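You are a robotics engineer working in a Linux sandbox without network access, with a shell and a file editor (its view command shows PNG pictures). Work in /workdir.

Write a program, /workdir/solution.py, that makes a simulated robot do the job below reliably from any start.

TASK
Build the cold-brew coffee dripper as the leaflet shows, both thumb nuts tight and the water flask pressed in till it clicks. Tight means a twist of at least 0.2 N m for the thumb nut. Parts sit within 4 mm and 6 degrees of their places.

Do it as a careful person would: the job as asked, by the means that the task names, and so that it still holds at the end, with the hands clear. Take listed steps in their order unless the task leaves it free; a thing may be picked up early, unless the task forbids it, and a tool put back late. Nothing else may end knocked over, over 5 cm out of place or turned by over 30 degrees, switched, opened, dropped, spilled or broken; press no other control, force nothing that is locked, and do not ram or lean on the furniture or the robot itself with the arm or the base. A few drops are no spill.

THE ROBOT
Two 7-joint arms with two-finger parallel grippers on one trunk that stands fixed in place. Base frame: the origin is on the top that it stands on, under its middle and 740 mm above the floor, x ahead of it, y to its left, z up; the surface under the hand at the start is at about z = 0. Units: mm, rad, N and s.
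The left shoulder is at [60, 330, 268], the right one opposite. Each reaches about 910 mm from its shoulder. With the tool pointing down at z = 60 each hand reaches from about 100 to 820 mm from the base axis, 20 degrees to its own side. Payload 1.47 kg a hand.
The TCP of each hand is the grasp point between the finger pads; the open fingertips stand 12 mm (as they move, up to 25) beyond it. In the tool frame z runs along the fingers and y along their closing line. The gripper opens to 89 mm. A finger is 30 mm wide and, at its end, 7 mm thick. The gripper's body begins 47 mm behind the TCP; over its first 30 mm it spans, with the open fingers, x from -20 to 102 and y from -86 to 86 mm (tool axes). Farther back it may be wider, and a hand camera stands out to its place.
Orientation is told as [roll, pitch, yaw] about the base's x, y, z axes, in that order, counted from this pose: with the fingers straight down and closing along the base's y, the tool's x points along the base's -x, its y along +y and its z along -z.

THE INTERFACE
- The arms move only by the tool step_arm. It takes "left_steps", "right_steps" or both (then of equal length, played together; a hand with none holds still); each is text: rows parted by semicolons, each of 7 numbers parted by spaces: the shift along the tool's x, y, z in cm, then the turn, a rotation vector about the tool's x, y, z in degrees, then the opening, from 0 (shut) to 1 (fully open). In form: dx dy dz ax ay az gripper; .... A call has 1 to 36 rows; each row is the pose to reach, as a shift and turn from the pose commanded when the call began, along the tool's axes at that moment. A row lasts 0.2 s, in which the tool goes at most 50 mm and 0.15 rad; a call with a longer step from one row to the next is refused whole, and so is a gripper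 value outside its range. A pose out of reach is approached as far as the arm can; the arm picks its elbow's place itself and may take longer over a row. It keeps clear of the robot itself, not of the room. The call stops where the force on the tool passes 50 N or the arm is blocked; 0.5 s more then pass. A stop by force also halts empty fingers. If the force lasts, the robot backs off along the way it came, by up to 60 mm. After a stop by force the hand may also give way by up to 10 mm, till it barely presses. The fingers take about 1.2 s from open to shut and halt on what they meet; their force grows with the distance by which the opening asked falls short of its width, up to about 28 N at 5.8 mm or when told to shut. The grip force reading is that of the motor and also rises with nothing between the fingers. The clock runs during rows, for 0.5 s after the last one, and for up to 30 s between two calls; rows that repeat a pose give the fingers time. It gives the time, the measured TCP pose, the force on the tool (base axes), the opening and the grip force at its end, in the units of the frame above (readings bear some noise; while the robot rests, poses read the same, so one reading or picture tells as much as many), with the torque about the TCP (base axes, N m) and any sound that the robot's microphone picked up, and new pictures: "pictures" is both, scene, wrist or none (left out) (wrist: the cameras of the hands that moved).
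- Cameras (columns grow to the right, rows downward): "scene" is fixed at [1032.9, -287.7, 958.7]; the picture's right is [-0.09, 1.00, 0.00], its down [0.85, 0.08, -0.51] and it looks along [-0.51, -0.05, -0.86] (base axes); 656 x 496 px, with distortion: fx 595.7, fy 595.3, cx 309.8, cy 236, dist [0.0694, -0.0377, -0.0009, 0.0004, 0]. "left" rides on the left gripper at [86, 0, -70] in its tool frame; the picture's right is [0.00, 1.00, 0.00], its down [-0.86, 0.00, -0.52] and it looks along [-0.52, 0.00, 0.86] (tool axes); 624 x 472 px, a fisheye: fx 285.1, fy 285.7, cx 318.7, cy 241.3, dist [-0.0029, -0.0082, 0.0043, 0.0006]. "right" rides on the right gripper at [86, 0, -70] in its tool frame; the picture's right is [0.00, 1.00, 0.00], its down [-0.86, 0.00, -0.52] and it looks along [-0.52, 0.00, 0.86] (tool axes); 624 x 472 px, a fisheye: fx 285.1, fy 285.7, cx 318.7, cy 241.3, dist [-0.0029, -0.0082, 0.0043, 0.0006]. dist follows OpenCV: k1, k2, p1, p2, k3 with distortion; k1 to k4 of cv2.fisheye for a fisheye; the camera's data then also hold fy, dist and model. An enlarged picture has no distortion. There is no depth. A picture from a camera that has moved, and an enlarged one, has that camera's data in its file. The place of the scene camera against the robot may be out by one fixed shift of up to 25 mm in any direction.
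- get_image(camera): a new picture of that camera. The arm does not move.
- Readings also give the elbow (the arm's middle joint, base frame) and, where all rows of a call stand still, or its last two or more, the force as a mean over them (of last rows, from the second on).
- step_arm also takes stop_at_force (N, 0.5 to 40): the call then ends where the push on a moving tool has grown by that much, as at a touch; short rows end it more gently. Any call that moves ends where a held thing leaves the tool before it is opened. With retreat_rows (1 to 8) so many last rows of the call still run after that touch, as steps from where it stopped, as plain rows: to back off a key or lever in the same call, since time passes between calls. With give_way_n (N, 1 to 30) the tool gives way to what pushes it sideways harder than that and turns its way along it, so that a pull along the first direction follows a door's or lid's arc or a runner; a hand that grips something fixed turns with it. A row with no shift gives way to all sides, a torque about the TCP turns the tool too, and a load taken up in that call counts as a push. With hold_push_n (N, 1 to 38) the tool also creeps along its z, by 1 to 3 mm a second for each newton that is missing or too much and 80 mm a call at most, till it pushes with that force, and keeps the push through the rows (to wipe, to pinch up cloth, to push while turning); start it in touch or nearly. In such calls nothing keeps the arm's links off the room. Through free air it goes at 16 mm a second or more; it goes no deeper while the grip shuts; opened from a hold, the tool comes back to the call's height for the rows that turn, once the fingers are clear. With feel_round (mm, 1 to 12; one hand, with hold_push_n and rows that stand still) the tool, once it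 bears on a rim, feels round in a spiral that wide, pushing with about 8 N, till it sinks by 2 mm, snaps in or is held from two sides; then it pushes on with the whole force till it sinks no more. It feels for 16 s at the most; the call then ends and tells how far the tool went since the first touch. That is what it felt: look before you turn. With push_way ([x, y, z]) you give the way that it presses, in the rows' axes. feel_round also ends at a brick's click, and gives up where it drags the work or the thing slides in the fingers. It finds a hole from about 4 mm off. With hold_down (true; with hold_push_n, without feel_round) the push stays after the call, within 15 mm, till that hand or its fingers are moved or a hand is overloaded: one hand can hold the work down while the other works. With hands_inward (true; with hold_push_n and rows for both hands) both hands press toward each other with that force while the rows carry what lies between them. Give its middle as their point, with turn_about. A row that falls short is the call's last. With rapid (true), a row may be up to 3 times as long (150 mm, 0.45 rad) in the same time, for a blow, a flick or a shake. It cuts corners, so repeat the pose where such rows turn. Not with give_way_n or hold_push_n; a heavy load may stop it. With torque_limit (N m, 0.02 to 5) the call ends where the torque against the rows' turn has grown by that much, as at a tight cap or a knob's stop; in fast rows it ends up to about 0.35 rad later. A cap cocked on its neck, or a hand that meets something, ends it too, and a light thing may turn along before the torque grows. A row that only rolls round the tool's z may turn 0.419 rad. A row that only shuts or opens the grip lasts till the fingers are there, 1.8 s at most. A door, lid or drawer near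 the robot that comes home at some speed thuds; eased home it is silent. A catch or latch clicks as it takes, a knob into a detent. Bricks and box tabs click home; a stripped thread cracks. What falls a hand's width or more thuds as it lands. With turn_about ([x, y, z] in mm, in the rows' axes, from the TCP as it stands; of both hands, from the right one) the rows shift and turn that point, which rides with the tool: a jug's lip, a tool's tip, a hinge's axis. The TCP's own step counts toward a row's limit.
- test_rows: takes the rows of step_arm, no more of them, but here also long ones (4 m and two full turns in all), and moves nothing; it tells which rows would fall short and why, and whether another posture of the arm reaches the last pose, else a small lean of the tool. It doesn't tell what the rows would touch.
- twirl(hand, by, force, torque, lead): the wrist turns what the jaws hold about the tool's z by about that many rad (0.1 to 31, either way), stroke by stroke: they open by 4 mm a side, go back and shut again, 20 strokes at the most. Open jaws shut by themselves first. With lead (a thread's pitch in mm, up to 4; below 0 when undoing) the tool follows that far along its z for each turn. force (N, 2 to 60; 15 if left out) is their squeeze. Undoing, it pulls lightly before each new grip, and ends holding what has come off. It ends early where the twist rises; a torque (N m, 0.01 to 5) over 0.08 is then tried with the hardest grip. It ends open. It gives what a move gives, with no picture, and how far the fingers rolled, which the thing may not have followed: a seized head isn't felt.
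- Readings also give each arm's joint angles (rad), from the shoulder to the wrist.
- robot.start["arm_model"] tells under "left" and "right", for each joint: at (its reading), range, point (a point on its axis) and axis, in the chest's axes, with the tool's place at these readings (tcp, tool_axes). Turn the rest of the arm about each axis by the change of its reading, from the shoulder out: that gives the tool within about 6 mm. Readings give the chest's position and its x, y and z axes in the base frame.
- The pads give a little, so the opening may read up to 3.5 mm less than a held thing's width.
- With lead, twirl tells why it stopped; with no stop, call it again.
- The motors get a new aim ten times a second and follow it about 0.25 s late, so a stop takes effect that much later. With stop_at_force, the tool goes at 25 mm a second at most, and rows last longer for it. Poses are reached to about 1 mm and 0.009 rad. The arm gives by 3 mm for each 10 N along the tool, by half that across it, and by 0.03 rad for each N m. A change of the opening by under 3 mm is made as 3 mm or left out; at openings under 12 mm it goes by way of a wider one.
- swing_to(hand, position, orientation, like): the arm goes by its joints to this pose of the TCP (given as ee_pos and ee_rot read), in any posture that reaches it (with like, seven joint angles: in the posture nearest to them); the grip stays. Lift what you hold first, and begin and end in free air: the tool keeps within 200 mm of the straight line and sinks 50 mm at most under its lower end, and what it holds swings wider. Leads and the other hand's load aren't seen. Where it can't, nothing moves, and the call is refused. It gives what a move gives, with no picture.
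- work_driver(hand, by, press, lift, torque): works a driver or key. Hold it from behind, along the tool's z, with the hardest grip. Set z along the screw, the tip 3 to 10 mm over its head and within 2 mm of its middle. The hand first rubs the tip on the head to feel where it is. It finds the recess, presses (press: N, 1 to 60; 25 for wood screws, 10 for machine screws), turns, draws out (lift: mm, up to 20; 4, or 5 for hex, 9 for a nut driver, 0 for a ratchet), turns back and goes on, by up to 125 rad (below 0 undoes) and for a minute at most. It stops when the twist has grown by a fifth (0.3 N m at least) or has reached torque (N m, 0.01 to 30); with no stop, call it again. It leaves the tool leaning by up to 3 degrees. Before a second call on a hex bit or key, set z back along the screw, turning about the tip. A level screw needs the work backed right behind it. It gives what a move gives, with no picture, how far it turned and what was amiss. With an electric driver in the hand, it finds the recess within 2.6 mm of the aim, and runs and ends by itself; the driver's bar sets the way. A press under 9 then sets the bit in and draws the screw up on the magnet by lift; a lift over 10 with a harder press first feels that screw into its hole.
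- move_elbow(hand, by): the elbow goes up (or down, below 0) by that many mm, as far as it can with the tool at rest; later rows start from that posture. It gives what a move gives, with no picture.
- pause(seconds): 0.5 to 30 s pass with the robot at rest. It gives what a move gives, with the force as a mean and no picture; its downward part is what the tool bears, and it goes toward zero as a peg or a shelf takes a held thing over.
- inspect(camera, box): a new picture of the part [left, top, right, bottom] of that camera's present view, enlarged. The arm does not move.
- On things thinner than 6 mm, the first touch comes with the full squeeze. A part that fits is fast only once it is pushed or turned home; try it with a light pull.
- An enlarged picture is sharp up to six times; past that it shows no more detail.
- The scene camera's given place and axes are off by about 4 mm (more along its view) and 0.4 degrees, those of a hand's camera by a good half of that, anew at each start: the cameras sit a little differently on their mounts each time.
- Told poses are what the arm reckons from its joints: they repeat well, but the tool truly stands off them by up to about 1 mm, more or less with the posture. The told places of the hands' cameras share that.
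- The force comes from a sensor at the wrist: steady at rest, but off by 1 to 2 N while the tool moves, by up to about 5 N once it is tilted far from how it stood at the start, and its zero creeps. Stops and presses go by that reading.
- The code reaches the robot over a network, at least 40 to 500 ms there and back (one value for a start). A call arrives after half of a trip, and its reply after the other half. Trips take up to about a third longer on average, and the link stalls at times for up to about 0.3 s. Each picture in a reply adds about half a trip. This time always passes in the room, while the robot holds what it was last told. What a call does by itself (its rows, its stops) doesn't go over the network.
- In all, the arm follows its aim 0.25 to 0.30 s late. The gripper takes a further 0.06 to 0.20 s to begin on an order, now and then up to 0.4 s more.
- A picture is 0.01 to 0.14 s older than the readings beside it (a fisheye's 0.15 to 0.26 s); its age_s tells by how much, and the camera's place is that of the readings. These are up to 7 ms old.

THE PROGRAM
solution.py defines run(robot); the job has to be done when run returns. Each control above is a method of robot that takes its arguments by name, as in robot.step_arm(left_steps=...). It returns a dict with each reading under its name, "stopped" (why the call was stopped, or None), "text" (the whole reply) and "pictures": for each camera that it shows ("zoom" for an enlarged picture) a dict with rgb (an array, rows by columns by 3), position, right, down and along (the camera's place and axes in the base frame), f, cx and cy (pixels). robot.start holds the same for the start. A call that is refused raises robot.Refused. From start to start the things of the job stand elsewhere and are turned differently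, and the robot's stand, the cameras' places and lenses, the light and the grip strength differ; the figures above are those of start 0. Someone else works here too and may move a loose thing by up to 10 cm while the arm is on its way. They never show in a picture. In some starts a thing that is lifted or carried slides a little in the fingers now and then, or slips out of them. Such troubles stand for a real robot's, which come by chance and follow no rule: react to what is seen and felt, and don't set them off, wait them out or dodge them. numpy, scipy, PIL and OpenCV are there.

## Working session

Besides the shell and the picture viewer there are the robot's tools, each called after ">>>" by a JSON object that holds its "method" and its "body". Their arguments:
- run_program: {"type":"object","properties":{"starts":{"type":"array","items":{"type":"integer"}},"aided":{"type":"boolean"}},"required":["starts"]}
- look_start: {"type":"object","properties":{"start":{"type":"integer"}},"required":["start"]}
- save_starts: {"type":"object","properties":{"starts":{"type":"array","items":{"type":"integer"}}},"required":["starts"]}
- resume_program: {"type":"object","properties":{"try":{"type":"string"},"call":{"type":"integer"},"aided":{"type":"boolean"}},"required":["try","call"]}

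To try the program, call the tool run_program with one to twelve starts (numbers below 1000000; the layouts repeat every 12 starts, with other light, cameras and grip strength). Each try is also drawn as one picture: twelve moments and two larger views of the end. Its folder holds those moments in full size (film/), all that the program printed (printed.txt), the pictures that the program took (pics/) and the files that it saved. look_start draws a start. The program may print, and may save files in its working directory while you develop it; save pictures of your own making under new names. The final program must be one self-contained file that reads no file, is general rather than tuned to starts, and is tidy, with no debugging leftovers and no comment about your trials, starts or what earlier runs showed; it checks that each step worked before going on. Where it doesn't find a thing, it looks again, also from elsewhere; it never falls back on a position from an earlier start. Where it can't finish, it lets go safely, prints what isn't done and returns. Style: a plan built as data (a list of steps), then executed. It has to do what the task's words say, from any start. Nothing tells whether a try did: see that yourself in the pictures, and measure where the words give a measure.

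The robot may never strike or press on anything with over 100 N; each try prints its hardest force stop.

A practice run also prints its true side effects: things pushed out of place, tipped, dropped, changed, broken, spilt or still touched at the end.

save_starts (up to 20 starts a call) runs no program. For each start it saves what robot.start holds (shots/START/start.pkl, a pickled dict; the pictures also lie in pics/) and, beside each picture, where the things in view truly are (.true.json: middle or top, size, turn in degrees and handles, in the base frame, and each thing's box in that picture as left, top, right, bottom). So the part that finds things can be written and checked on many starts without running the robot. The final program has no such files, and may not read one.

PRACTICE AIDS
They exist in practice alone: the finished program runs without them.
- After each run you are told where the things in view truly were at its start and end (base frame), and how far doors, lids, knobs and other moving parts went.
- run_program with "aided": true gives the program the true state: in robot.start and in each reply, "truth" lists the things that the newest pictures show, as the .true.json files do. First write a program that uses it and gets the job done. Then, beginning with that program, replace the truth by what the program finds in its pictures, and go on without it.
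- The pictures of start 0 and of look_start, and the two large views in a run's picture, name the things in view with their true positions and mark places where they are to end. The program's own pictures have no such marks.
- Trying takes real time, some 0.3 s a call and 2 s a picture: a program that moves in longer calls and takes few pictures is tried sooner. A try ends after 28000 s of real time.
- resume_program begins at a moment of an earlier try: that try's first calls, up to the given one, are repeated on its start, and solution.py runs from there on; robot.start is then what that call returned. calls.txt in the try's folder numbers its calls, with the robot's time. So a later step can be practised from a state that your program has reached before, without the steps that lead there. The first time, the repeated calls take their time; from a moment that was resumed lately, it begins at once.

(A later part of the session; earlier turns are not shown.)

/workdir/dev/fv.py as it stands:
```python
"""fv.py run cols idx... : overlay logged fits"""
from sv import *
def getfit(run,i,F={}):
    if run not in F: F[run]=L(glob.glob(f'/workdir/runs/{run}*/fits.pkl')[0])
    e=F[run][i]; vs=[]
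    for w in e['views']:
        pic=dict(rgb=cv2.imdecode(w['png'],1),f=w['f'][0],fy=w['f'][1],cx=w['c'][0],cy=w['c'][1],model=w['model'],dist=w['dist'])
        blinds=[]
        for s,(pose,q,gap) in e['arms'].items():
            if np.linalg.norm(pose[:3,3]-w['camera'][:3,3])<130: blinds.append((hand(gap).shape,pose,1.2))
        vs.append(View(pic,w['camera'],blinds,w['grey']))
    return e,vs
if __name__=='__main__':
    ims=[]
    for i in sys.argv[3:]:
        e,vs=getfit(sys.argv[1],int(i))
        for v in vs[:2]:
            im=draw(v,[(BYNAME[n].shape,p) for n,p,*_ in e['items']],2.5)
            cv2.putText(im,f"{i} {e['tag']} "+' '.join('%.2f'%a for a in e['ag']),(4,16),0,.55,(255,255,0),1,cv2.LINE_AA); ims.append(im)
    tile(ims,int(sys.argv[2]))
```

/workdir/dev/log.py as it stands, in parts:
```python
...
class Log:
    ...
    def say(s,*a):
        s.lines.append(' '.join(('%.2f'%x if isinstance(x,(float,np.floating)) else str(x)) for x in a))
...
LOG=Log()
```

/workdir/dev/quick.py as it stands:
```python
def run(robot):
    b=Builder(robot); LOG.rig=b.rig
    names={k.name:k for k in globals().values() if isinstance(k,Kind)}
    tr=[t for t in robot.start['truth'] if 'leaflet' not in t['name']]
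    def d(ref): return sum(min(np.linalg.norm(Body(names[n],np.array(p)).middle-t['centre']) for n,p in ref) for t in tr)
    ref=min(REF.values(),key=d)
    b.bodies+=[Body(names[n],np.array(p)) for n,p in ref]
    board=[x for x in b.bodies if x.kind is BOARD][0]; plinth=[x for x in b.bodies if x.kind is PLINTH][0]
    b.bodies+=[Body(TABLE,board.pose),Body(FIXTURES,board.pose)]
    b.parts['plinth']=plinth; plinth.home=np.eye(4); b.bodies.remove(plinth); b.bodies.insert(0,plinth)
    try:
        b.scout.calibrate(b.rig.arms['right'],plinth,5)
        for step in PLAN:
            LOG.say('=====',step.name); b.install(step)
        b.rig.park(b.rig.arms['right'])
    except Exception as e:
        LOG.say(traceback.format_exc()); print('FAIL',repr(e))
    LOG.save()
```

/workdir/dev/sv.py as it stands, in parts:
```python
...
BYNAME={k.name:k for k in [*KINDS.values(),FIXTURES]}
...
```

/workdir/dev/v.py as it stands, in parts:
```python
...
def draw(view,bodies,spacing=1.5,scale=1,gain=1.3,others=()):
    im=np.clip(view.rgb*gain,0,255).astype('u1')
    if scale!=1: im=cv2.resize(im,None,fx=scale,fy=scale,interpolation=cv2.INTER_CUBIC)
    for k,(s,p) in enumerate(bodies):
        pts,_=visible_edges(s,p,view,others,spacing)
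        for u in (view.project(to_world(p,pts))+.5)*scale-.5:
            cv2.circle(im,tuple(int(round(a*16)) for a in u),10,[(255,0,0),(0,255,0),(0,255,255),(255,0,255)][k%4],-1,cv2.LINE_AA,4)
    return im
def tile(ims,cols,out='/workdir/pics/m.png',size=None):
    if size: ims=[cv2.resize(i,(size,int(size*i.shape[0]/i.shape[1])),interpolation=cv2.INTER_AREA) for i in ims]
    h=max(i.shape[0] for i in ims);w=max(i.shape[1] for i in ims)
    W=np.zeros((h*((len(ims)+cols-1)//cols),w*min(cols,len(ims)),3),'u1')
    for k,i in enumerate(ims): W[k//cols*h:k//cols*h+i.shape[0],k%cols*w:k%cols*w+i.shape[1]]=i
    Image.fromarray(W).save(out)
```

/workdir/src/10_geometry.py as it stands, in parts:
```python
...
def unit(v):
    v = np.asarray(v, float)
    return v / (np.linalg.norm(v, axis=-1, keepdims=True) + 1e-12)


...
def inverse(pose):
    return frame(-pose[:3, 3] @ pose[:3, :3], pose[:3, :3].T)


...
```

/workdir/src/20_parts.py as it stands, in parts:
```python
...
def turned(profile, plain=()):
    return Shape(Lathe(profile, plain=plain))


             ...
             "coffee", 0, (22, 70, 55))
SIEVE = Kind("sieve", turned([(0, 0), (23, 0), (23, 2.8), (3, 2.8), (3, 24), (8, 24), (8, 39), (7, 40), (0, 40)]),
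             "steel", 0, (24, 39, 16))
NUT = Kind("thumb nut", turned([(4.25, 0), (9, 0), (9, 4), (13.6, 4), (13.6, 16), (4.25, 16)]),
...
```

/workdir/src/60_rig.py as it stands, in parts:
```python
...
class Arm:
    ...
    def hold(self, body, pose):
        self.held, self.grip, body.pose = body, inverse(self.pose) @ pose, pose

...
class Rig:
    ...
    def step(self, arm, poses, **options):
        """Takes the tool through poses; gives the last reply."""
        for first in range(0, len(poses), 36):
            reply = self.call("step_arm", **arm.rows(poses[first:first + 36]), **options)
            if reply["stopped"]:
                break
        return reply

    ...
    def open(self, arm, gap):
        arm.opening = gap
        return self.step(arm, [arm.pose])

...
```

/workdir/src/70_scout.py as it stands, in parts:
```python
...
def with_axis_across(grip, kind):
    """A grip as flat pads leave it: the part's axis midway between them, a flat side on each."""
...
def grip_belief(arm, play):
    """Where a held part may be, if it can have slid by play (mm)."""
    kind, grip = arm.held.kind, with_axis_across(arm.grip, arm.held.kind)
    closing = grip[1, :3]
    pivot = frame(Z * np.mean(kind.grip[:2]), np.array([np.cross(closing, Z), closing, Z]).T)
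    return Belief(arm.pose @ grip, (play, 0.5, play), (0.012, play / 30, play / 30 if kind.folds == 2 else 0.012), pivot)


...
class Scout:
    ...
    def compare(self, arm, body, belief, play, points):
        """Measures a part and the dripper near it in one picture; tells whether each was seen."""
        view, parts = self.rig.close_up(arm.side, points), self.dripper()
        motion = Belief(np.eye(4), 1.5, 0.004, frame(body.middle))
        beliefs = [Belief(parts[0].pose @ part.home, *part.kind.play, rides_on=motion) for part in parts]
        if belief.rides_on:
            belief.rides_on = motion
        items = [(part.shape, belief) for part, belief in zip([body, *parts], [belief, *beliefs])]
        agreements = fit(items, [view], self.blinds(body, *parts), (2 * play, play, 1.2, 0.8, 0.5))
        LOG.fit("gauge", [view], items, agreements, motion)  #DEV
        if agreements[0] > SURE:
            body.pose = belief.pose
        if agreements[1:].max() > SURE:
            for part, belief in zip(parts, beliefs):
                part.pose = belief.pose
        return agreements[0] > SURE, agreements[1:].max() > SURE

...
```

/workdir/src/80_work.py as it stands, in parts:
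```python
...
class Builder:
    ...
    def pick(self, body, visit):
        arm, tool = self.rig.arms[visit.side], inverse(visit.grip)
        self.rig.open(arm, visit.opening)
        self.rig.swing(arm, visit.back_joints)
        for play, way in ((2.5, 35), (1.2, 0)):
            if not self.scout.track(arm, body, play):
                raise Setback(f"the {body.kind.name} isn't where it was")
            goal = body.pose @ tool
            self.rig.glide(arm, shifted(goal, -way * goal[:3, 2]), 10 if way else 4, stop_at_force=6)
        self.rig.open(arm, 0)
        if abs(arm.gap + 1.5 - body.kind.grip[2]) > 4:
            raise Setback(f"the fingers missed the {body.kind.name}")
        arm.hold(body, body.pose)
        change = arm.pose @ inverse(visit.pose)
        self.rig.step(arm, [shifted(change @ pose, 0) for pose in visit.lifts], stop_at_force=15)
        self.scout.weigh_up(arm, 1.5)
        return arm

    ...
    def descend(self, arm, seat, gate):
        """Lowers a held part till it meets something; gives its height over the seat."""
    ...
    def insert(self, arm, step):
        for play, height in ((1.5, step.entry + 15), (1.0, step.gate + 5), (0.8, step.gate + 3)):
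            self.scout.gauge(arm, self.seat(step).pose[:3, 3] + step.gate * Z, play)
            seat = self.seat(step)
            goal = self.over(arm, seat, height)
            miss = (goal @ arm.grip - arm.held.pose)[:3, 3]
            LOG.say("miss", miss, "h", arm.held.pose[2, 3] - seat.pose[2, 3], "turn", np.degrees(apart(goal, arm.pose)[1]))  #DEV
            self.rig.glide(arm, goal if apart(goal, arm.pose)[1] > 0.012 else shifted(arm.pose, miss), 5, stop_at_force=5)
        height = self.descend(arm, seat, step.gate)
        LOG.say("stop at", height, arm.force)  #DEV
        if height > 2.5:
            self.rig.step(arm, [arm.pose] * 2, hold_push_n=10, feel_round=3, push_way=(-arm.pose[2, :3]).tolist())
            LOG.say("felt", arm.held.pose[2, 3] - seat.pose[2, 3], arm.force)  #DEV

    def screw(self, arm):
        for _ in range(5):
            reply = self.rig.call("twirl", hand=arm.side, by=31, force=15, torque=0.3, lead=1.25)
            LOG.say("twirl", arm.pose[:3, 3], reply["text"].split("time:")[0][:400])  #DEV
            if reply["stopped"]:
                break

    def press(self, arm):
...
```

View /workdir/pics/m.png

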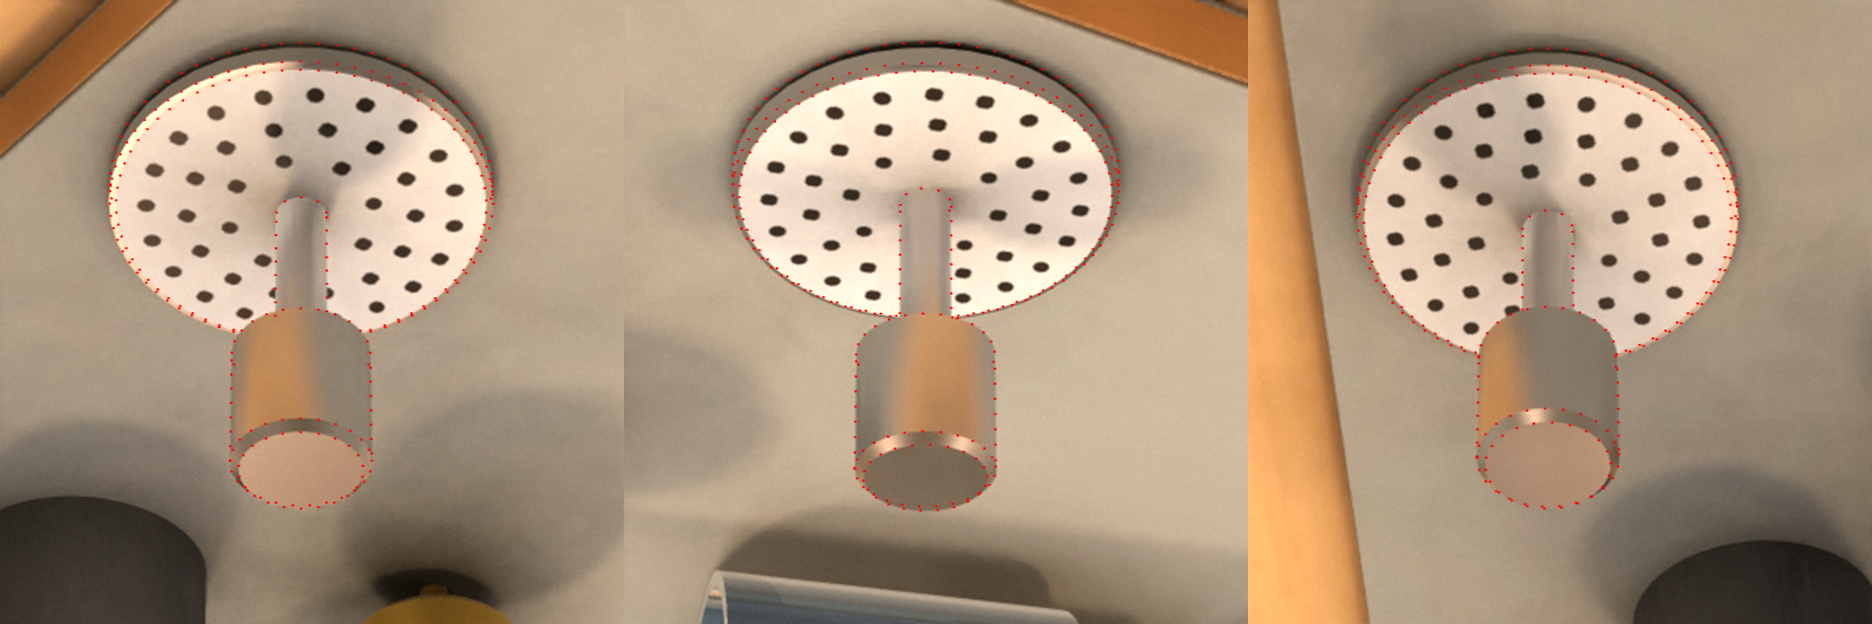

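```bash
cd /workdir && python3 - <<'E'
import re
def sub(f,a,b,n=1):
    s=open(f).read(); assert a in s,(f,a); open(f,'w').write(s.replace(a,b,n))
sub('src/20_parts.py','''turned([(0, 0), (23, 0), (23, 2.8), (3, 2.8), (3, 24), (8, 24), (8, 39), (7, 40), (0, 40)]),
             "steel"''','''turned([(0, 0), (22.9, 0), (22.9, 2.7), (22.1, 3.1), (3, 3.1), (3, 24), (8, 24), (8, 39),
                              (7, 40), (0, 40)], plain=(2,)),
             "steel"''')
sub('src/70_scout.py','''    kind, grip = arm.held.kind, with_axis_across(arm.grip, arm.held.kind)
    closing = grip[1, :3]''','''    kind, grip = arm.held.kind, arm.grip
    closing = unit(grip[1, :3] * [1, 1, 0])''')
sub('src/70_scout.py','(2 * play, play, 1.2, 0.8, 0.5))','(3, 2, 1.2, 0.8, 0.5))',2)
sub('src/80_work.py','''        arm.hold(body, body.pose)
        change''','''        arm.hold(body, arm.pose @ with_axis_across(inverse(arm.pose) @ body.pose, body.kind))
        change''')
sub('src/80_work.py','''        height = self.descend(arm, seat, step.gate)
        LOG.say("stop at", height, arm.force)  #DEV
        if height > 2.5:
''','''        for _ in range(5):
            height = self.descend(arm, seat, step.gate)
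            LOG.say("stop at", height, arm.force)  #DEV
            if height < 2.5 or step.finish:
                break
''')
E
cat > dev/sub.py <<'E'
def sub(f,a,b,n=1):
    f='/workdir/'+f; s=open(f).read(); assert a in s,(f,a); open(f,'w').write(s.replace(a,b,n))
E
./build.sh dev/log.py dev/refdata.py dev/quick.py
```

```text
1796 solution.py
```

>>> {"method": "run_program", "body": {"starts": [0], "aided": true}}

```text
start 0: the program ran to its end; ended at 854 s after 338 calls; force stops 0; side effects: none; picture: runs/014_start0/film.png
truly, at the start (base frame, mm): stepped post middle [438.0, -184.0, 27.0], turned 51.0 degrees; stepped post middle [484.0, -138.0, 27.0], turned 51.0 degrees; small carafe middle [196.0, -309.0, 44.0], turned 161.0 degrees; wide shelf middle [509.0, -396.0, 24.0], turned -135.0 degrees; grounds glass middle [225.0, -95.0, 46.0], turned 175.0 degrees; drip sieve middle [378.0, 0.0, 31.0], turned -56.0 degrees; narrow shelf middle [587.0, -474.0, 24.0], turned -135.0 degrees; drip valve middle [170.0, -218.0, 34.0], turned -98.0 degrees; flask lid middle [77.0, -112.0, 26.0], turned 15.0 degrees; thumb nut middle [709.0, -375.0, 19.0], turned -100.0 degrees; thumb nut middle [697.0, -249.0, 8.0], turned 62.0 degrees; water flask middle [200.0, 70.0, 40.0], turned -165.0 degrees; dripper leaflet middle [377.0, -683.0, 133.0], turned 137.0 degrees; dripper plinth middle [354.0, -269.0, 30.0], turned 135.0 degrees; dripper parts board middle [396.0, -226.0, 20.0], turned 135.0 degrees
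truly, at the end (base frame, mm): stepped post middle [301.0, -216.0, 142.0], turned -137.0 degrees; stepped post middle [407.0, -321.0, 142.0], turned -136.0 degrees; small carafe middle [353.0, -267.0, 84.0], turned -123.0 degrees; wide shelf middle [354.0, -268.0, 146.0], turned 135.0 degrees; grounds glass middle [354.0, -268.0, 164.0], turned 130.0 degrees; drip sieve middle [356.0, -267.0, 194.0], turned -85.0 degrees; narrow shelf middle [354.0, -268.0, 246.0], turned -45.0 degrees; drip valve middle [355.0, -269.0, 246.0], turned 130.0 degrees; flask lid middle [77.0, -112.0, 26.0], turned 15.0 degrees; thumb nut middle [301.0, -215.0, 259.0], turned -79.0 degrees; thumb nut middle [407.0, -321.0, 259.0], turned 68.0 degrees; water flask middle [355.0, -269.0, 298.0], turned 8.0 degrees; dripper plinth middle [354.0, -269.0, 30.0], turned 135.0 degrees; dripper parts board middle [396.0, -226.0, 20.0], turned 135.0 degrees
FAIL Setback('the right hand was held up (None)')
```

```bash
cd /workdir && ./lg 014 | sed -n '/===== wide/,$p' | cut -c1-330
```

```text
===== wide shelf
  fit#22 track | 0.94 [-0.6   2.29  0.79] [-0.5 -0.1  0. ]
   [84] t183 step_arm r {3, 'saf': 6} -> [508.8, -395.7, 72.8] F[-0.1, 0.3, 0.3] g88.8  
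  fit#23 track | 0.95 [-0.12 -0.01  0.14] [ 0.  0. -0.]
   [86] t187 step_arm r {9, 'saf': 6} -> [509.3, -396.3, 38.4] F[0.2, 0.2, -0.1] g88.8  
   [88] t192 step_arm r {5, 'saf': 15} -> [508.9, -396.4, 88.1] F[0.0, 0.4, -0.6] g73.6  
  fit#24 held | 0.96 [-0.1  -0.42 -0.48] [ 0.1 -0.1  0. ]
  fit#25 gauge | 0.96 [-0.19  0.25  0.14] [-0.1  0.2  0. ] | motion [-0.21  0.01 -0.33] [-0.1  0.1 -0. ] [0.89 0.73 0.41 0.44]
miss [ -0.37  -0.07 -33.4 ] h 170.40 turn 0.36
   [93] t202 step_arm r {7, 'saf': 5} -> [352.9, -268.6, 298.2] F[-0.1, 0.1, -0.8] g73.6  
  fit#26 gauge | 0.96 [ 0.01  0.1  -0.35] [-0.   0.1 -0. ] | motion [-0.16  0.57  0.22] [-0. -0. -0.] [0.9  0.71 0.45 0.64]
miss [  0.02   0.48 -33.31] h 136.31 turn 0.42
   [95] t206 step_arm r {7, 'saf': 5} -> [352.9, -268.5, 265.0] F[0.0, -0.1, -0.7] g73.6  
  fit#27 gauge | 0.96 [0.07 0.24 0.18] [ 0.  -0.  -0.1] | motion [-0.66 -0.29  0.55] [-0.  -0.2  0.1] [0.9  0.66 0.54 0.8 ]
miss [-0.09  0.16 -1.98] h 102.98 turn 0.38
   [97] t209 step_arm r {1, 'saf': 5} -> [352.8, -268.6, 262.9] F[0.1, 0.2, -0.9] g73.6  
   [98] t217 step_arm r {36, 'saf': 5} -> [352.8, -268.6, 161.1] F[0.0, 0.1, -0.7] g73.6  
   [99] t218 step_arm r {5, 'saf': 5} -> [353.2, -268.5, 160.4] F[0.1, 0.2, -0.2] g73.6 row 5 TOUCH 
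stop at -1.82 [ 0.1  0.2 -0.2]
   [101] t223 step_arm r {6, 'saf': 8} -> [351.9, -268.6, 220.4] F[0.0, 0.1, -0.4] g88.3  
  fit#28 gauge | 0.92 [ 0.17 -0.23  0.21] [-0.3  0.1  0.2] | motion [-0.01  0.14 -0.26] [ 0.  -0.1 -0. ] [0.91 0.84 0.7  0.89]
DONE wide shelf [-0.91 -0.09 -1.62] 0.17
===== grounds glass
  fit#29 track | 0.89 [-1.26  0.71  0.62] [ 0.1 -1.3 -0. ]
   [107] t232 step_arm r {3, 'saf': 6} -> [224.5, -94.4, 106.5] F[0.1, -0.6, -0.5] g80.4  
  fit#30 track | 0.92 [ 0.19  0.22 -0.01] [ 0.  0. -0.]
   [109] t235 step_arm r {9, 'saf': 6} -> [224.9, -94.1, 70.9] F[0.0, 0.0, -0.4] g80.4  
   [111] t240 step_arm r {5, 'saf': 15} -> [223.6, -94.7, 121.9] F[-0.1, 0.1, -1.1] g54.8  
  fit#31 held | 0.91 [-0.08 -0.22 -0.31] [ 0.  -0.1  0. ]
  fit#32 gauge | 0.90 [-0.2   0.06 -0.14] [ 0.1  0.1 -0. ] | motion [ 0.47 -0.67 -1.39] [0.2 0.2 0. ] [0.91 0.7  0.9  0.83 0.89]
miss [  0.92  -0.43 -34.11] h 71.11 turn 0.19
   [117] t250 step_arm r {7, 'saf': 5} -> [353.8, -269.1, 226.7] F[-0.3, -0.1, -1.2] g54.8  
  fit#33 gauge | 0.91 [ 0.07 -0.1   0.24] [ 0. -0.  0.] | motion [ 0.6   0.32 -0.16] [0.  0.2 0.1] [0.89 0.76 0.79 0.69 0.92]
miss [ -0.29   0.43 -11.16] h 38.16 turn 0.16
   [119] t253 step_arm r {3, 'saf': 5} -> [353.6, -268.3, 215.3] F[0.0, -0.1, -1.1] g54.8  
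  fit#34 gauge | 0.92 [0.   0.02 0.09] [-0. -0.  0.] | motion [ 0.23 -0.22 -0.3 ] [-0.   0.1 -0.1] [0.86 0.72 0.   0.67 0.9 ]
miss [-0.11 -0.61 -1.83] h 26.83 turn 0.16
   [121] t256 step_arm r {1, 'saf': 5} -> [353.8, -269.1, 213.8] F[0.0, 0.0, -1.1] g54.8  
   [122] t261 step_arm r {23, 'saf': 5} -> [354.1, -269.1, 189.0] F[-0.4, -0.1, 0.1] g54.8 row 21 TOUCH 
stop at 0.43 [-0.4 -0.1  0.1]
   [124] t265 step_arm r {7, 'saf': 8} -> [352.8, -269.5, 249.0] F[-0.3, 0.0, -0.4] g81.1  
  fit#35 gauge | 0.93 [-0.77 -0.84 -1.15] [-0.4  0.2  0. ] | motion [-0.15 -0.05  0.85] [-0.1 -0.1 -0.1] [0.85 0.83 0.86 0.93 0.88]
DONE grounds glass [ 0.11  1.1  -0.66] 0.33
===== sieve
  fit#36 track | 0.92 [-1.37 -0.17 -0.38] [-0.4 -1.2  0. ]
   [130] t279 step_arm r {3, 'saf': 6} -> [377.5, 0.6, 99.0] F[0.0, 0.1, -0.1] g42.0  
  fit#37 track | 0.93 [0.04 0.01 0.12] [0. 0. 0.]
   [132] t283 step_arm r {9, 'saf': 6} -> [377.4, -0.1, 63.2] F[0.1, 0.0, -0.1] g42.0  
   [134] t287 step_arm r {5, 'saf': 15} -> [376.0, 0.4, 113.3] F[0.0, 0.1, -0.7] g16.1  
  fit#38 held | 0.87 [-0.51  0.03  0.27] [ 0.3 -0.2  0. ]
  fit#39 gauge | 0.87 [-0.08 -0.3  -0.42] [-0. -0. -0.] | motion [-0.3  -0.19 -0.82] [ 0. -0. -0.] [0.9  0.78 0.   0.   0.91 0.92]
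miss [ -0.34  -0.21 -40.71] h 80.71 turn 0.19
   [138] t295 step_arm r {9, 'saf': 5} -> [353.3, -268.8, 266.4] F[0.0, 0.1, -0.7] g16.1  
  fit#40 gauge | 0.91 [ 0.06 -0.23  0.36] [-0.  -0.1  0. ] | motion [0.2  0.09 0.68] [ 0.   0.1 -0. ] [0.7  0.77 0.   0.   0.89 0.93]
miss [-0.52 -0.43 -9.98] h 39.98 turn 0.23
   [140] t298 step_arm r {2, 'saf': 5} -> [353.3, -269.8, 256.2] F[0.1, 0.3, -0.6] g16.1  
  fit#41 gauge | 0.93 [ 0.09 -0.12  0.21] [-0.  -0.1  0. ] | motion [ 0.15 -0.03 -0.38] [-0.1  0.1 -0. ] [0.   0.65 0.   0.   0.89 0.94]
miss [-0.57  0.66 -2.09] h 30.09 turn 0.18
   [142] t300 step_arm r {1, 'saf': 5} -> [352.0, -268.7, 254.3] F[-0.1, 0.1, -0.6] g16.1  
   [143] t305 step_arm r {22, 'saf': 5} -> [352.8, -268.7, 226.2] F[-0.3, -0.1, 0.2] g16.1 row 21 TOUCH 
stop at -0.11 [-0.3 -0.1  0.2]
   [145] t310 step_arm r {6, 'saf': 8} -> [352.1, -269.2, 286.0] F[0.0, 0.1, -0.3] g41.5  
  fit#42 gauge | 0.89 [-0.06 -0.9   0.51] [-0.8  0.8  0. ] | motion [ 0.04  0.42 -0.26] [ 0.1 -0.1  0.1] [0.68 0.74 0.   0.81 0.89 0.87]
DONE sieve [0.43 0.22 0.15] 0.91
===== narrow shelf
  fit#43 track | 0.92 [-0.25  2.44  1.35] [0.  0.1 0. ]
   [151] t320 step_arm r {3, 'saf': 6} -> [587.4, -473.3, 77.2] F[0.1, 0.0, -0.3] g79.6  
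  fit#44 track | 0.93 [ 0.31 -0.1   0.04] [-0.2 -0.1  0. ]
   [153] t324 step_arm r {9, 'saf': 6} -> [587.5, -474.4, 41.6] F[0.1, 0.0, -0.2] g79.6  
   [155] t329 step_arm r {5, 'saf': 15} -> [586.8, -474.4, 91.9] F[0.2, 0.2, -0.8] g54.0  
  fit#45 held | 0.96 [-0.37 -0.5  -0.47] [ 0.3 -0.   0. ]
  fit#46 gauge | 0.96 [ 0.02  0.04 -0.41] [ 0. -0.  0.] | motion [-0.32 -0.22 -0.26] [-0. -0. -0.] [0.   0.86 0.44 0.   0.   0.   0.  ]
miss [ -0.55  -0.26 -31.2 ] h 70.20 turn 0.54
   [160] t338 step_arm r {7, 'saf': 5} -> [353.2, -268.0, 301.0] F[0.1, 0.0, -0.6] g54.0  
  fit#47 gauge | 0.96 [0.04 0.19 0.06] [ 0.1 -0.   0. ] | motion [-0.09  0.39  0.06] [-0. -0. -0.] [0.   0.86 0.44 0.   0.   0.   0.  ]
miss [  0.21   0.25 -10.59] h 39.59 turn 0.60
   [162] t341 step_arm r {3, 'saf': 5} -> [353.1, -268.1, 290.4] F[0.0, 0.1, -0.7] g54.0  
  fit#48 gauge | 0.96 [-0.09  0.05 -0.11] [ 0.1 -0.  -0. ] | motion [-0.06  0.11  0.1 ] [-0.  0. -0.] [0.   0.86 0.33 0.   0.   0.   0.  ]
miss [ 0.19  0.39 -1.78] h 28.78 turn 0.58
   [164] t343 step_arm r {1, 'saf': 5} -> [353.3, -268.4, 288.1] F[0.2, -0.1, -0.7] g54.0  
   [165] t348 step_arm r {24, 'saf': 5} -> [354.1, -268.0, 264.1] F[0.0, -0.1, 0.1] g54.0 row 20 TOUCH 
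stop at 2.48 [ 0.  -0.1  0.1]
   [167] t352 step_arm r {7, 'saf': 8} -> [353.2, -268.3, 324.0] F[0.1, -0.1, -0.3] g79.6  
  fit#49 gauge | 0.90 [ 0.54  0.03 -0.02] [-0.   0.1 -0.1] | motion [ 0.23 -0.39  0.47] [ 0.1 -0.2  0. ] [0.96 0.71 0.13 0.   0.86 0.89 0.7 ]
DONE narrow shelf [-0.44 -0.44  2.43] 0.13
===== first nut
  fit#50 track | 0.95 [-0.96  1.03  2.73] [-1.2 -2.6  0. ]
   [172] t361 step_arm r {3, 'saf': 6} -> [711.0, -375.4, 78.5] F[-0.2, -0.1, -0.5] g52.4  
  fit#51 track | 0.94 [-0.17 -0.26 -0.08] [-0.  0.  0.]
   [174] t365 step_arm r {9, 'saf': 6} -> [710.8, -375.0, 44.5] F[0.2, 0.1, -0.3] g52.4  
   [176] t370 step_arm r {5, 'saf': 15} -> [708.3, -374.8, 94.7] F[0.3, 0.2, -1.0] g27.1  
  fit#52 held | 0.95 [-0.06 -0.08 -0.67] [-0.1  0.   0. ]
  fit#53 gauge | 0.94 [-0.05 -0.11 -0.32] [-0.   0.2  0. ] | motion [0.74 0.29 2.24] [-0.3  0.2  0.2] [0.   0.74 0.   0.   0.72 0.   0.   0.93]
miss [  0.85  -1.42 -31.95] h 47.95 turn 0.31
   [180] t377 step_arm r {7, 'saf': 5} -> [301.7, -216.4, 313.6] F[0.4, 0.1, -0.6] g27.1  
  fit#54 gauge | 0.94 [-0.3  -0.17 -0.05] [-0.   0.1 -0. ] | motion [0.37 0.43 0.39] [-0.1 -0.   0.1] [0.   0.7  0.   0.   0.64 0.   0.   0.91]
miss [ 0.34  0.6  -9.93] h 15.93 turn 0.31
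   [182] t380 step_arm r {2, 'saf': 5} -> [302.1, -215.2, 303.2] F[0.1, 0.1, -0.8] g27.1  
  fit#55 gauge | 0.94 [0.08 0.06 0.11] [-0.1  0.  -0. ] | motion [-0.67  0.06 -1.05] [-0.  -0.  -0.1] [0.   0.69 0.   0.   0.77 0.   0.   0.89]
miss [-1.87 -0.28 -2.68] h 6.68 turn 0.37
   [184] t382 step_arm r {1, 'saf': 5} -> [300.2, -215.4, 301.0] F[0.2, 0.0, -0.8] g27.1  
   [185] t385 step_arm r {11, 'saf': 5} -> [300.4, -215.4, 292.0] F[0.3, -0.1, 3.1] g27.1  
stop at -4.62 [ 0.3 -0.1  3.1]
   [186] t450 twirl r {'by': 31, 'force': 15, 'torque': 0.3, 'lead': 1.25} -> [300.1, -215.4, 289.9] F[0.3, -0.3, -0.3] g41.2  ['fingers rolled: 19.024', 'strokes: 7']
twirl [ 300.1 -215.4  289.9] 
   [187] t512 twirl r {'by': 31, 'force': 15, 'torque': 0.3, 'lead': 1.25} -> [299.2, -214.7, 287.7] F[0.2, 0.1, -0.5] g41.2  ['fingers rolled: 15.708', 'strokes: 6']
twirl [ 299.2 -214.7  287.7] 
   [188] t555 twirl r {'by': 31, 'force': 15, 'torque': 0.3, 'lead': 1.25} -> [298.7, -214.5, 286.6] F[0.2, 0.0, -0.4] g41.2 the twist at the wrist rose to the torque asked for ['fingers rolled: 3.176', 'strokes: 5']
twirl [ 298.7 -214.5  286.6] 
   [190] t559 step_arm r {6, 'saf': 8} -> [299.2, -214.5, 346.3] F[0.3, 0.1, -0.7] g53.2  
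  fit#56 gauge | 0.93 [ 1.28 -1.7  -1.79] [-0.8  0.1 -0. ] | motion [1.23 0.45 0.21] [-0.   0.1  1.2] [0.   0.68 0.   0.   0.81 0.   0.   0.94]
DONE first nut [  0.08  -0.08 -11.87] 0.21
===== second nut
  fit#57 track | 0.90 [-1.29  1.34  3.06] [-0.9 -1.1  0. ]
   [195] t568 step_arm r {3, 'saf': 6} -> [697.1, -248.8, 68.2] F[0.4, 0.0, -0.5] g43.2  
  fit#58 track | 0.91 [ 0.09  0.06 -0.14] [0.1 0.  0. ]
   [197] t572 step_arm r {9, 'saf': 6} -> [697.3, -249.2, 33.5] F[0.4, 0.1, -0.5] g43.2  
   [199] t576 step_arm r {5, 'saf': 15} -> [695.9, -247.6, 83.3] F[0.3, 0.0, -1.2] g26.8  
  fit#59 held | 0.94 [-0.09 -0.19 -1.05] [-0.3  0.  -0. ]
  fit#60 gauge | 0.95 [-0.19  0.08 -0.03] [-0.  -0.1 -0. ] | motion [-0.55 -0.2  -0.94] [ 0.2 -0.1  0.6] [0.   0.   0.74 0.   0.   0.66 0.   0.91 0.  ]
miss [ -0.47   0.49 -35.28] h 51.28 turn 0.21
   [203] t584 step_arm r {8, 'saf': 5} -> [410.9, -317.8, 310.8] F[0.3, 0.1, -0.9] g26.8  
  fit#61 gauge | 0.94 [-0.11 -0.    0.05] [ 0.  0. -0.] | motion [ 0.34  0.38 -0.33] [0.1 0.1 0.3] [0.   0.   0.79 0.   0.   0.   0.   0.91 0.  ]
miss [ 0.27  0.9  -9.96] h 15.96 turn 0.20
   [205] t587 step_arm r {3, 'saf': 5} -> [410.8, -316.3, 300.9] F[0.2, 0.0, -0.8] g26.8  
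  fit#62 gauge | 0.94 [-0.07  0.03  0.31] [-0.   0.1 -0. ] | motion [-0.23 -0.27 -1.14] [ 0.2 -0.   0.1] [0.   0.   0.   0.   0.   0.   0.   0.91 0.  ]
miss [-0.05 -0.93 -3.41] h 7.41 turn 0.18
   [207] t589 step_arm r {1, 'saf': 5} -> [411.2, -317.5, 297.8] F[0.3, 0.2, -0.9] g26.8  
   [208] t592 step_arm r {11, 'saf': 5} -> [411.5, -317.1, 291.7] F[0.1, 0.2, 0.2] g26.8 row 11 TOUCH 
stop at -2.09 [0.1 0.2 0.2]
   [209] t659 twirl r {'by': 31, 'force': 15, 'torque': 0.3, 'lead': 1.25} -> [413.2, -315.8, 288.5] F[0.6, 0.1, -0.6] g41.2  ['fingers rolled: 20.42', 'strokes: 7']
twirl [ 413.2 -315.8  288.5] 
   [210] t722 twirl r {'by': 31, 'force': 15, 'torque': 0.3, 'lead': 1.25} -> [411.7, -315.2, 285.4] F[0.3, -0.3, -0.8] g41.2  ['fingers rolled: 15.708', 'strokes: 6']
twirl [ 411.7 -315.2  285.4] 
   [211] t748 twirl r {'by': 31, 'force': 15, 'torque': 0.3, 'lead': 1.25} -> [410.3, -315.1, 285.0] F[0.4, -0.1, -0.8] g41.2 the twist at the wrist rose to the torque asked for ['fingers rolled: 1.868', 'strokes: 3']
twirl [ 410.3 -315.1  285. ] 
   [213] t752 step_arm r {6, 'saf': 8} -> [410.6, -314.0, 345.0] F[0.3, -0.2, -0.9] g53.2  
  fit#63 gauge | 0.48 [ 0.86  0.25 -0.1 ] [ 2.6 -2.  -0. ] | motion [-0.9  -2.19  1.6 ] [-0.   0.2 -0.2] [0.12 0.   0.46 0.   0.63 0.85 0.   0.34 0.  ]
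DONE second nut [-0.05 -0.08 -8.86] 4.89
===== valve
  fit#64 track | 0.87 [0.28 2.52 1.72] [ 1.3 -0.9  0. ]
   [219] t770 step_arm r {3, 'saf': 6} -> [178.4, -209.5, 106.5] F[0.3, -0.2, -0.8] g67.2  
  fit#65 track | 0.81 [-0.68 -0.65 -0.76] [-0.5  0.3 -0. ]
   [221] t775 step_arm r {10, 'saf': 6} -> [171.6, -216.1, 70.5] F[0.4, -0.3, -0.6] g67.2  
   [223] t780 step_arm r {5, 'saf': 15} -> [171.0, -217.0, 121.1] F[0.5, -0.1, -2.0] g40.8  
  fit#66 held | 0.83 [ 0.14 -0.25 -0.27] [-0.  0. -0.]
  fit#67 gauge | 0.86 [-0.02  0.   -0.75] [ 0.1  0.1 -0. ] | motion [ 0.57 -0.19 -0.6 ] [-0.2  0.1 -1.3] [0.7  0.27 0.   0.   0.36 0.9  0.34 0.95 0.87 0.85]
miss [ -0.79  -0.3  -37.09] h 80.09 turn 0.10
   [228] t792 step_arm r {8, 'saf': 5} -> [354.5, -271.2, 325.3] F[0.5, 0.0, -1.9] g40.8  
  fit#68 gauge | 0.85 [0.04 0.1  0.23] [-0.  -0.1  0. ] | motion [-0.09  0.18  0.55] [ 0.3 -0.4 -0.6] [0.68 0.93 0.   0.   0.84 0.78 0.71 0.96 0.89 0.72]
miss [ -0.33   0.16 -18.81] h 42.81 turn 0.12
   [230] t795 step_arm r {4, 'saf': 5} -> [354.3, -271.1, 306.9] F[0.5, -0.2, -2.0] g40.8  
  fit#69 gauge | 0.84 [0.03 0.21 0.03] [ 0.1  0.  -0. ] | motion [-0.42 -0.28  0.12] [-0.1 -0.2 -0.1] [0.   0.91 0.   0.   0.83 0.85 0.58 0.93 0.   0.  ]
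miss [-0.21 -0.22 -2.41] h 24.41 turn 0.12
   [232] t798 step_arm r {1, 'saf': 5} -> [353.2, -271.3, 304.3] F[0.3, -0.2, -2.0] g40.8  
   [233] t802 step_arm r {22, 'saf': 5} -> [354.0, -271.9, 282.5] F[0.2, 0.0, -0.2] g40.8 row 20 TOUCH 
stop at -0.09 [ 0.2  0.  -0.2]
   [235] t807 step_arm r {7, 'saf': 8} -> [354.4, -286.8, 340.3] F[0.3, -0.2, -0.8] g67.6  
  fit#70 gauge | 0.96 [0.54 0.87 1.18] [ 0.3 -0.2  0. ] | motion [-0.25  0.58 -0.83] [ 0.1  0.2 -0.2] [0.81 0.94 0.   0.   0.87 0.9  0.78 0.93 0.91 0.84]
DONE valve [-1.11  1.04  1.11] 0.19
===== flask
  fit#71 track | 0.53 [-0.23  1.77  1.06] [ 1.  -0.6 -0. ]
   [240] t817 step_arm r {3, 'saf': 6} -> [212.1, 122.2, 81.8] F[0.3, -0.3, -0.7] g84.5  
  fit#72 track | 0.53 [-0.08  1.23 -0.43] [ 0.6 -0.1  0. ]
   [242] t821 step_arm r {9, 'saf': 6} -> [202.3, 104.9, 52.7] F[0.4, -0.2, -0.7] g84.5  
   [244] t825 step_arm r {5, 'saf': 15} -> [202.1, 105.1, 103.2] F[0.3, -0.2, -1.3] g57.6  
  fit#73 held | 0.90 [ 0.67 -0.58 -0.47] [ 0.1 -0.4  0. ]
  fit#74 gauge | 0.87 [-0.05 -0.1  -0.01] [-0.   0.2 -0. ] | motion [0.37 0.59 0.28] [-0.1 -0.  -0. ] [0.   0.54 0.   0.   0.   0.   0.   0.93 0.9  0.85 0.88]
miss [  0.41  -0.44 -30.68] h 59.68 turn 0.26
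   [249] t836 step_arm r {7, 'saf': 5} -> [365.3, -262.7, 362.5] F[0.2, -0.2, -1.4] g57.6  
  fit#75 gauge | 0.86 [-0.06  0.05  0.08] [-0.1 -0.1 -0. ] | motion [0.23 0.14 0.12] [-0.1  0.1  0. ] [0.   0.49 0.   0.   0.   0.   0.   0.95 0.88 0.87 0.86]
miss [  0.24   0.14 -10.09] h 29.09 turn 0.26
   [251] t839 step_arm r {3, 'saf': 5} -> [365.7, -262.9, 353.3] F[0.3, 0.0, -1.4] g57.6  
  fit#76 gauge | 0.87 [ 0.1   0.14 -0.28] [ 0.2 -0.  -0. ] | motion [-0.19 -0.23  0.15] [-0.1  0.   0. ] [0.   0.49 0.   0.   0.   0.   0.   0.96 0.88 0.91 0.81]
miss [-0.43  0.35 -2.48] h 19.48 turn 0.14
   [253] t841 step_arm r {1, 'saf': 5} -> [365.5, -262.1, 350.0] F[0.3, -0.5, -1.3] g57.6  
   [254] t845 step_arm r {20, 'saf': 5} -> [365.3, -262.4, 335.2] F[0.3, 0.0, 0.3] g57.6 row 16 TOUCH 
stop at 1.70 [0.3 0.  0.3]
   [255] t850 step_arm r {19, 'saf': 40} -> [366.3, -261.6, 325.3] F[0.5, -0.6, 24.9] g57.6  ['heard: snap']
press [ 366.3 -261.6  325.3] [ 0.5 -0.6 24.9] 2
right_joint angles: [0.476, 0.279, -0.133, 1.58, -0.183, 2.307, -0.248]
right_elbow: [179.0, -275.9, 535.0]
right joints allow a turn about the tool's z of: [5.411, -2.967]
chest position: [-0.1, -0.0, 268.0]
chest axes: [[1.0, 0.0, 0.0003], [0.0, 1.0, -0.0002], [-0.0003, 0.0002, 1.0]]
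heard: snap
   [257] t854 step_arm r {6, 'saf': 8} -> [409.3, -236.4, 346.1] F[0.2, -0.2, -0.7] g84.0  
Traceback (most recent call last):
  File "solution.py", line 1792, in run
    LOG.say('=====',step.name); b.install(step)
                                ~~~~~~~~~^^^^^^
  File "solution.py", line 1717, in install
    self.release(arm, visit)
    ~~~~~~~~~~~~^^^^^^^^^^^^
  File "solution.py", line 1699, in release
    self.rig.glide(arm, arm.pose @ inverse(visit.pose) @ visit.backs[-1], 10, saf=8)
    ~~~~~~~~~~~~~~^^^^^^^^^^^^^^^^^^^^^^^^^^^^^^^^^^^^^^^^^^^^^^^^^^^^^^^^^^^^^^^^^^^^^^^^^^^^
  File "solution.py", line 1405, in glide
    raise Setback(f"the {arm.side} hand was held up ({reply['stopped']})")
<run_path>.Setback: the right hand was held up (None)
```

View /workdir/runs/014_start0/film.png

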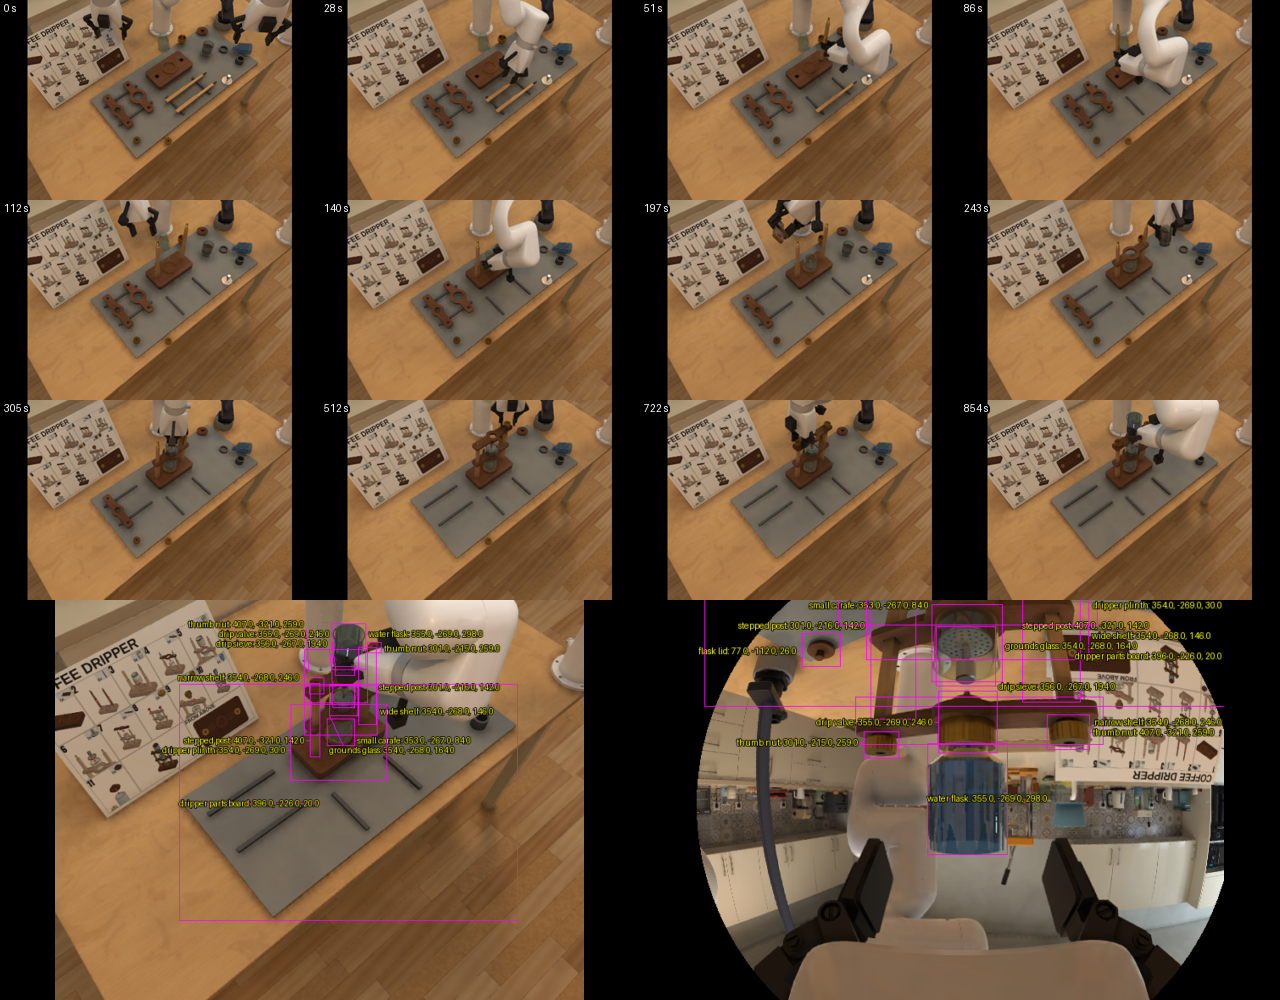

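```bash
cd /workdir/dev; python3 - <<'E'
from fv import *
ims=[]
for i in (3,12,25,47,55,62):
    e,vs=getfit('014',i); v=vs[0]
    im=draw(v,[(BYNAME[n].shape,p) for n,p,*_ in e['items']],2.5)
    cv2.putText(im,f"{i} {e['tag']} "+' '.join('%.2f'%a for a in e['ag']),(4,16),0,.55,(255,255,0),1,cv2.LINE_AA); ims.append(im)
tile(ims,3)
E
```

```text
(no output)
```

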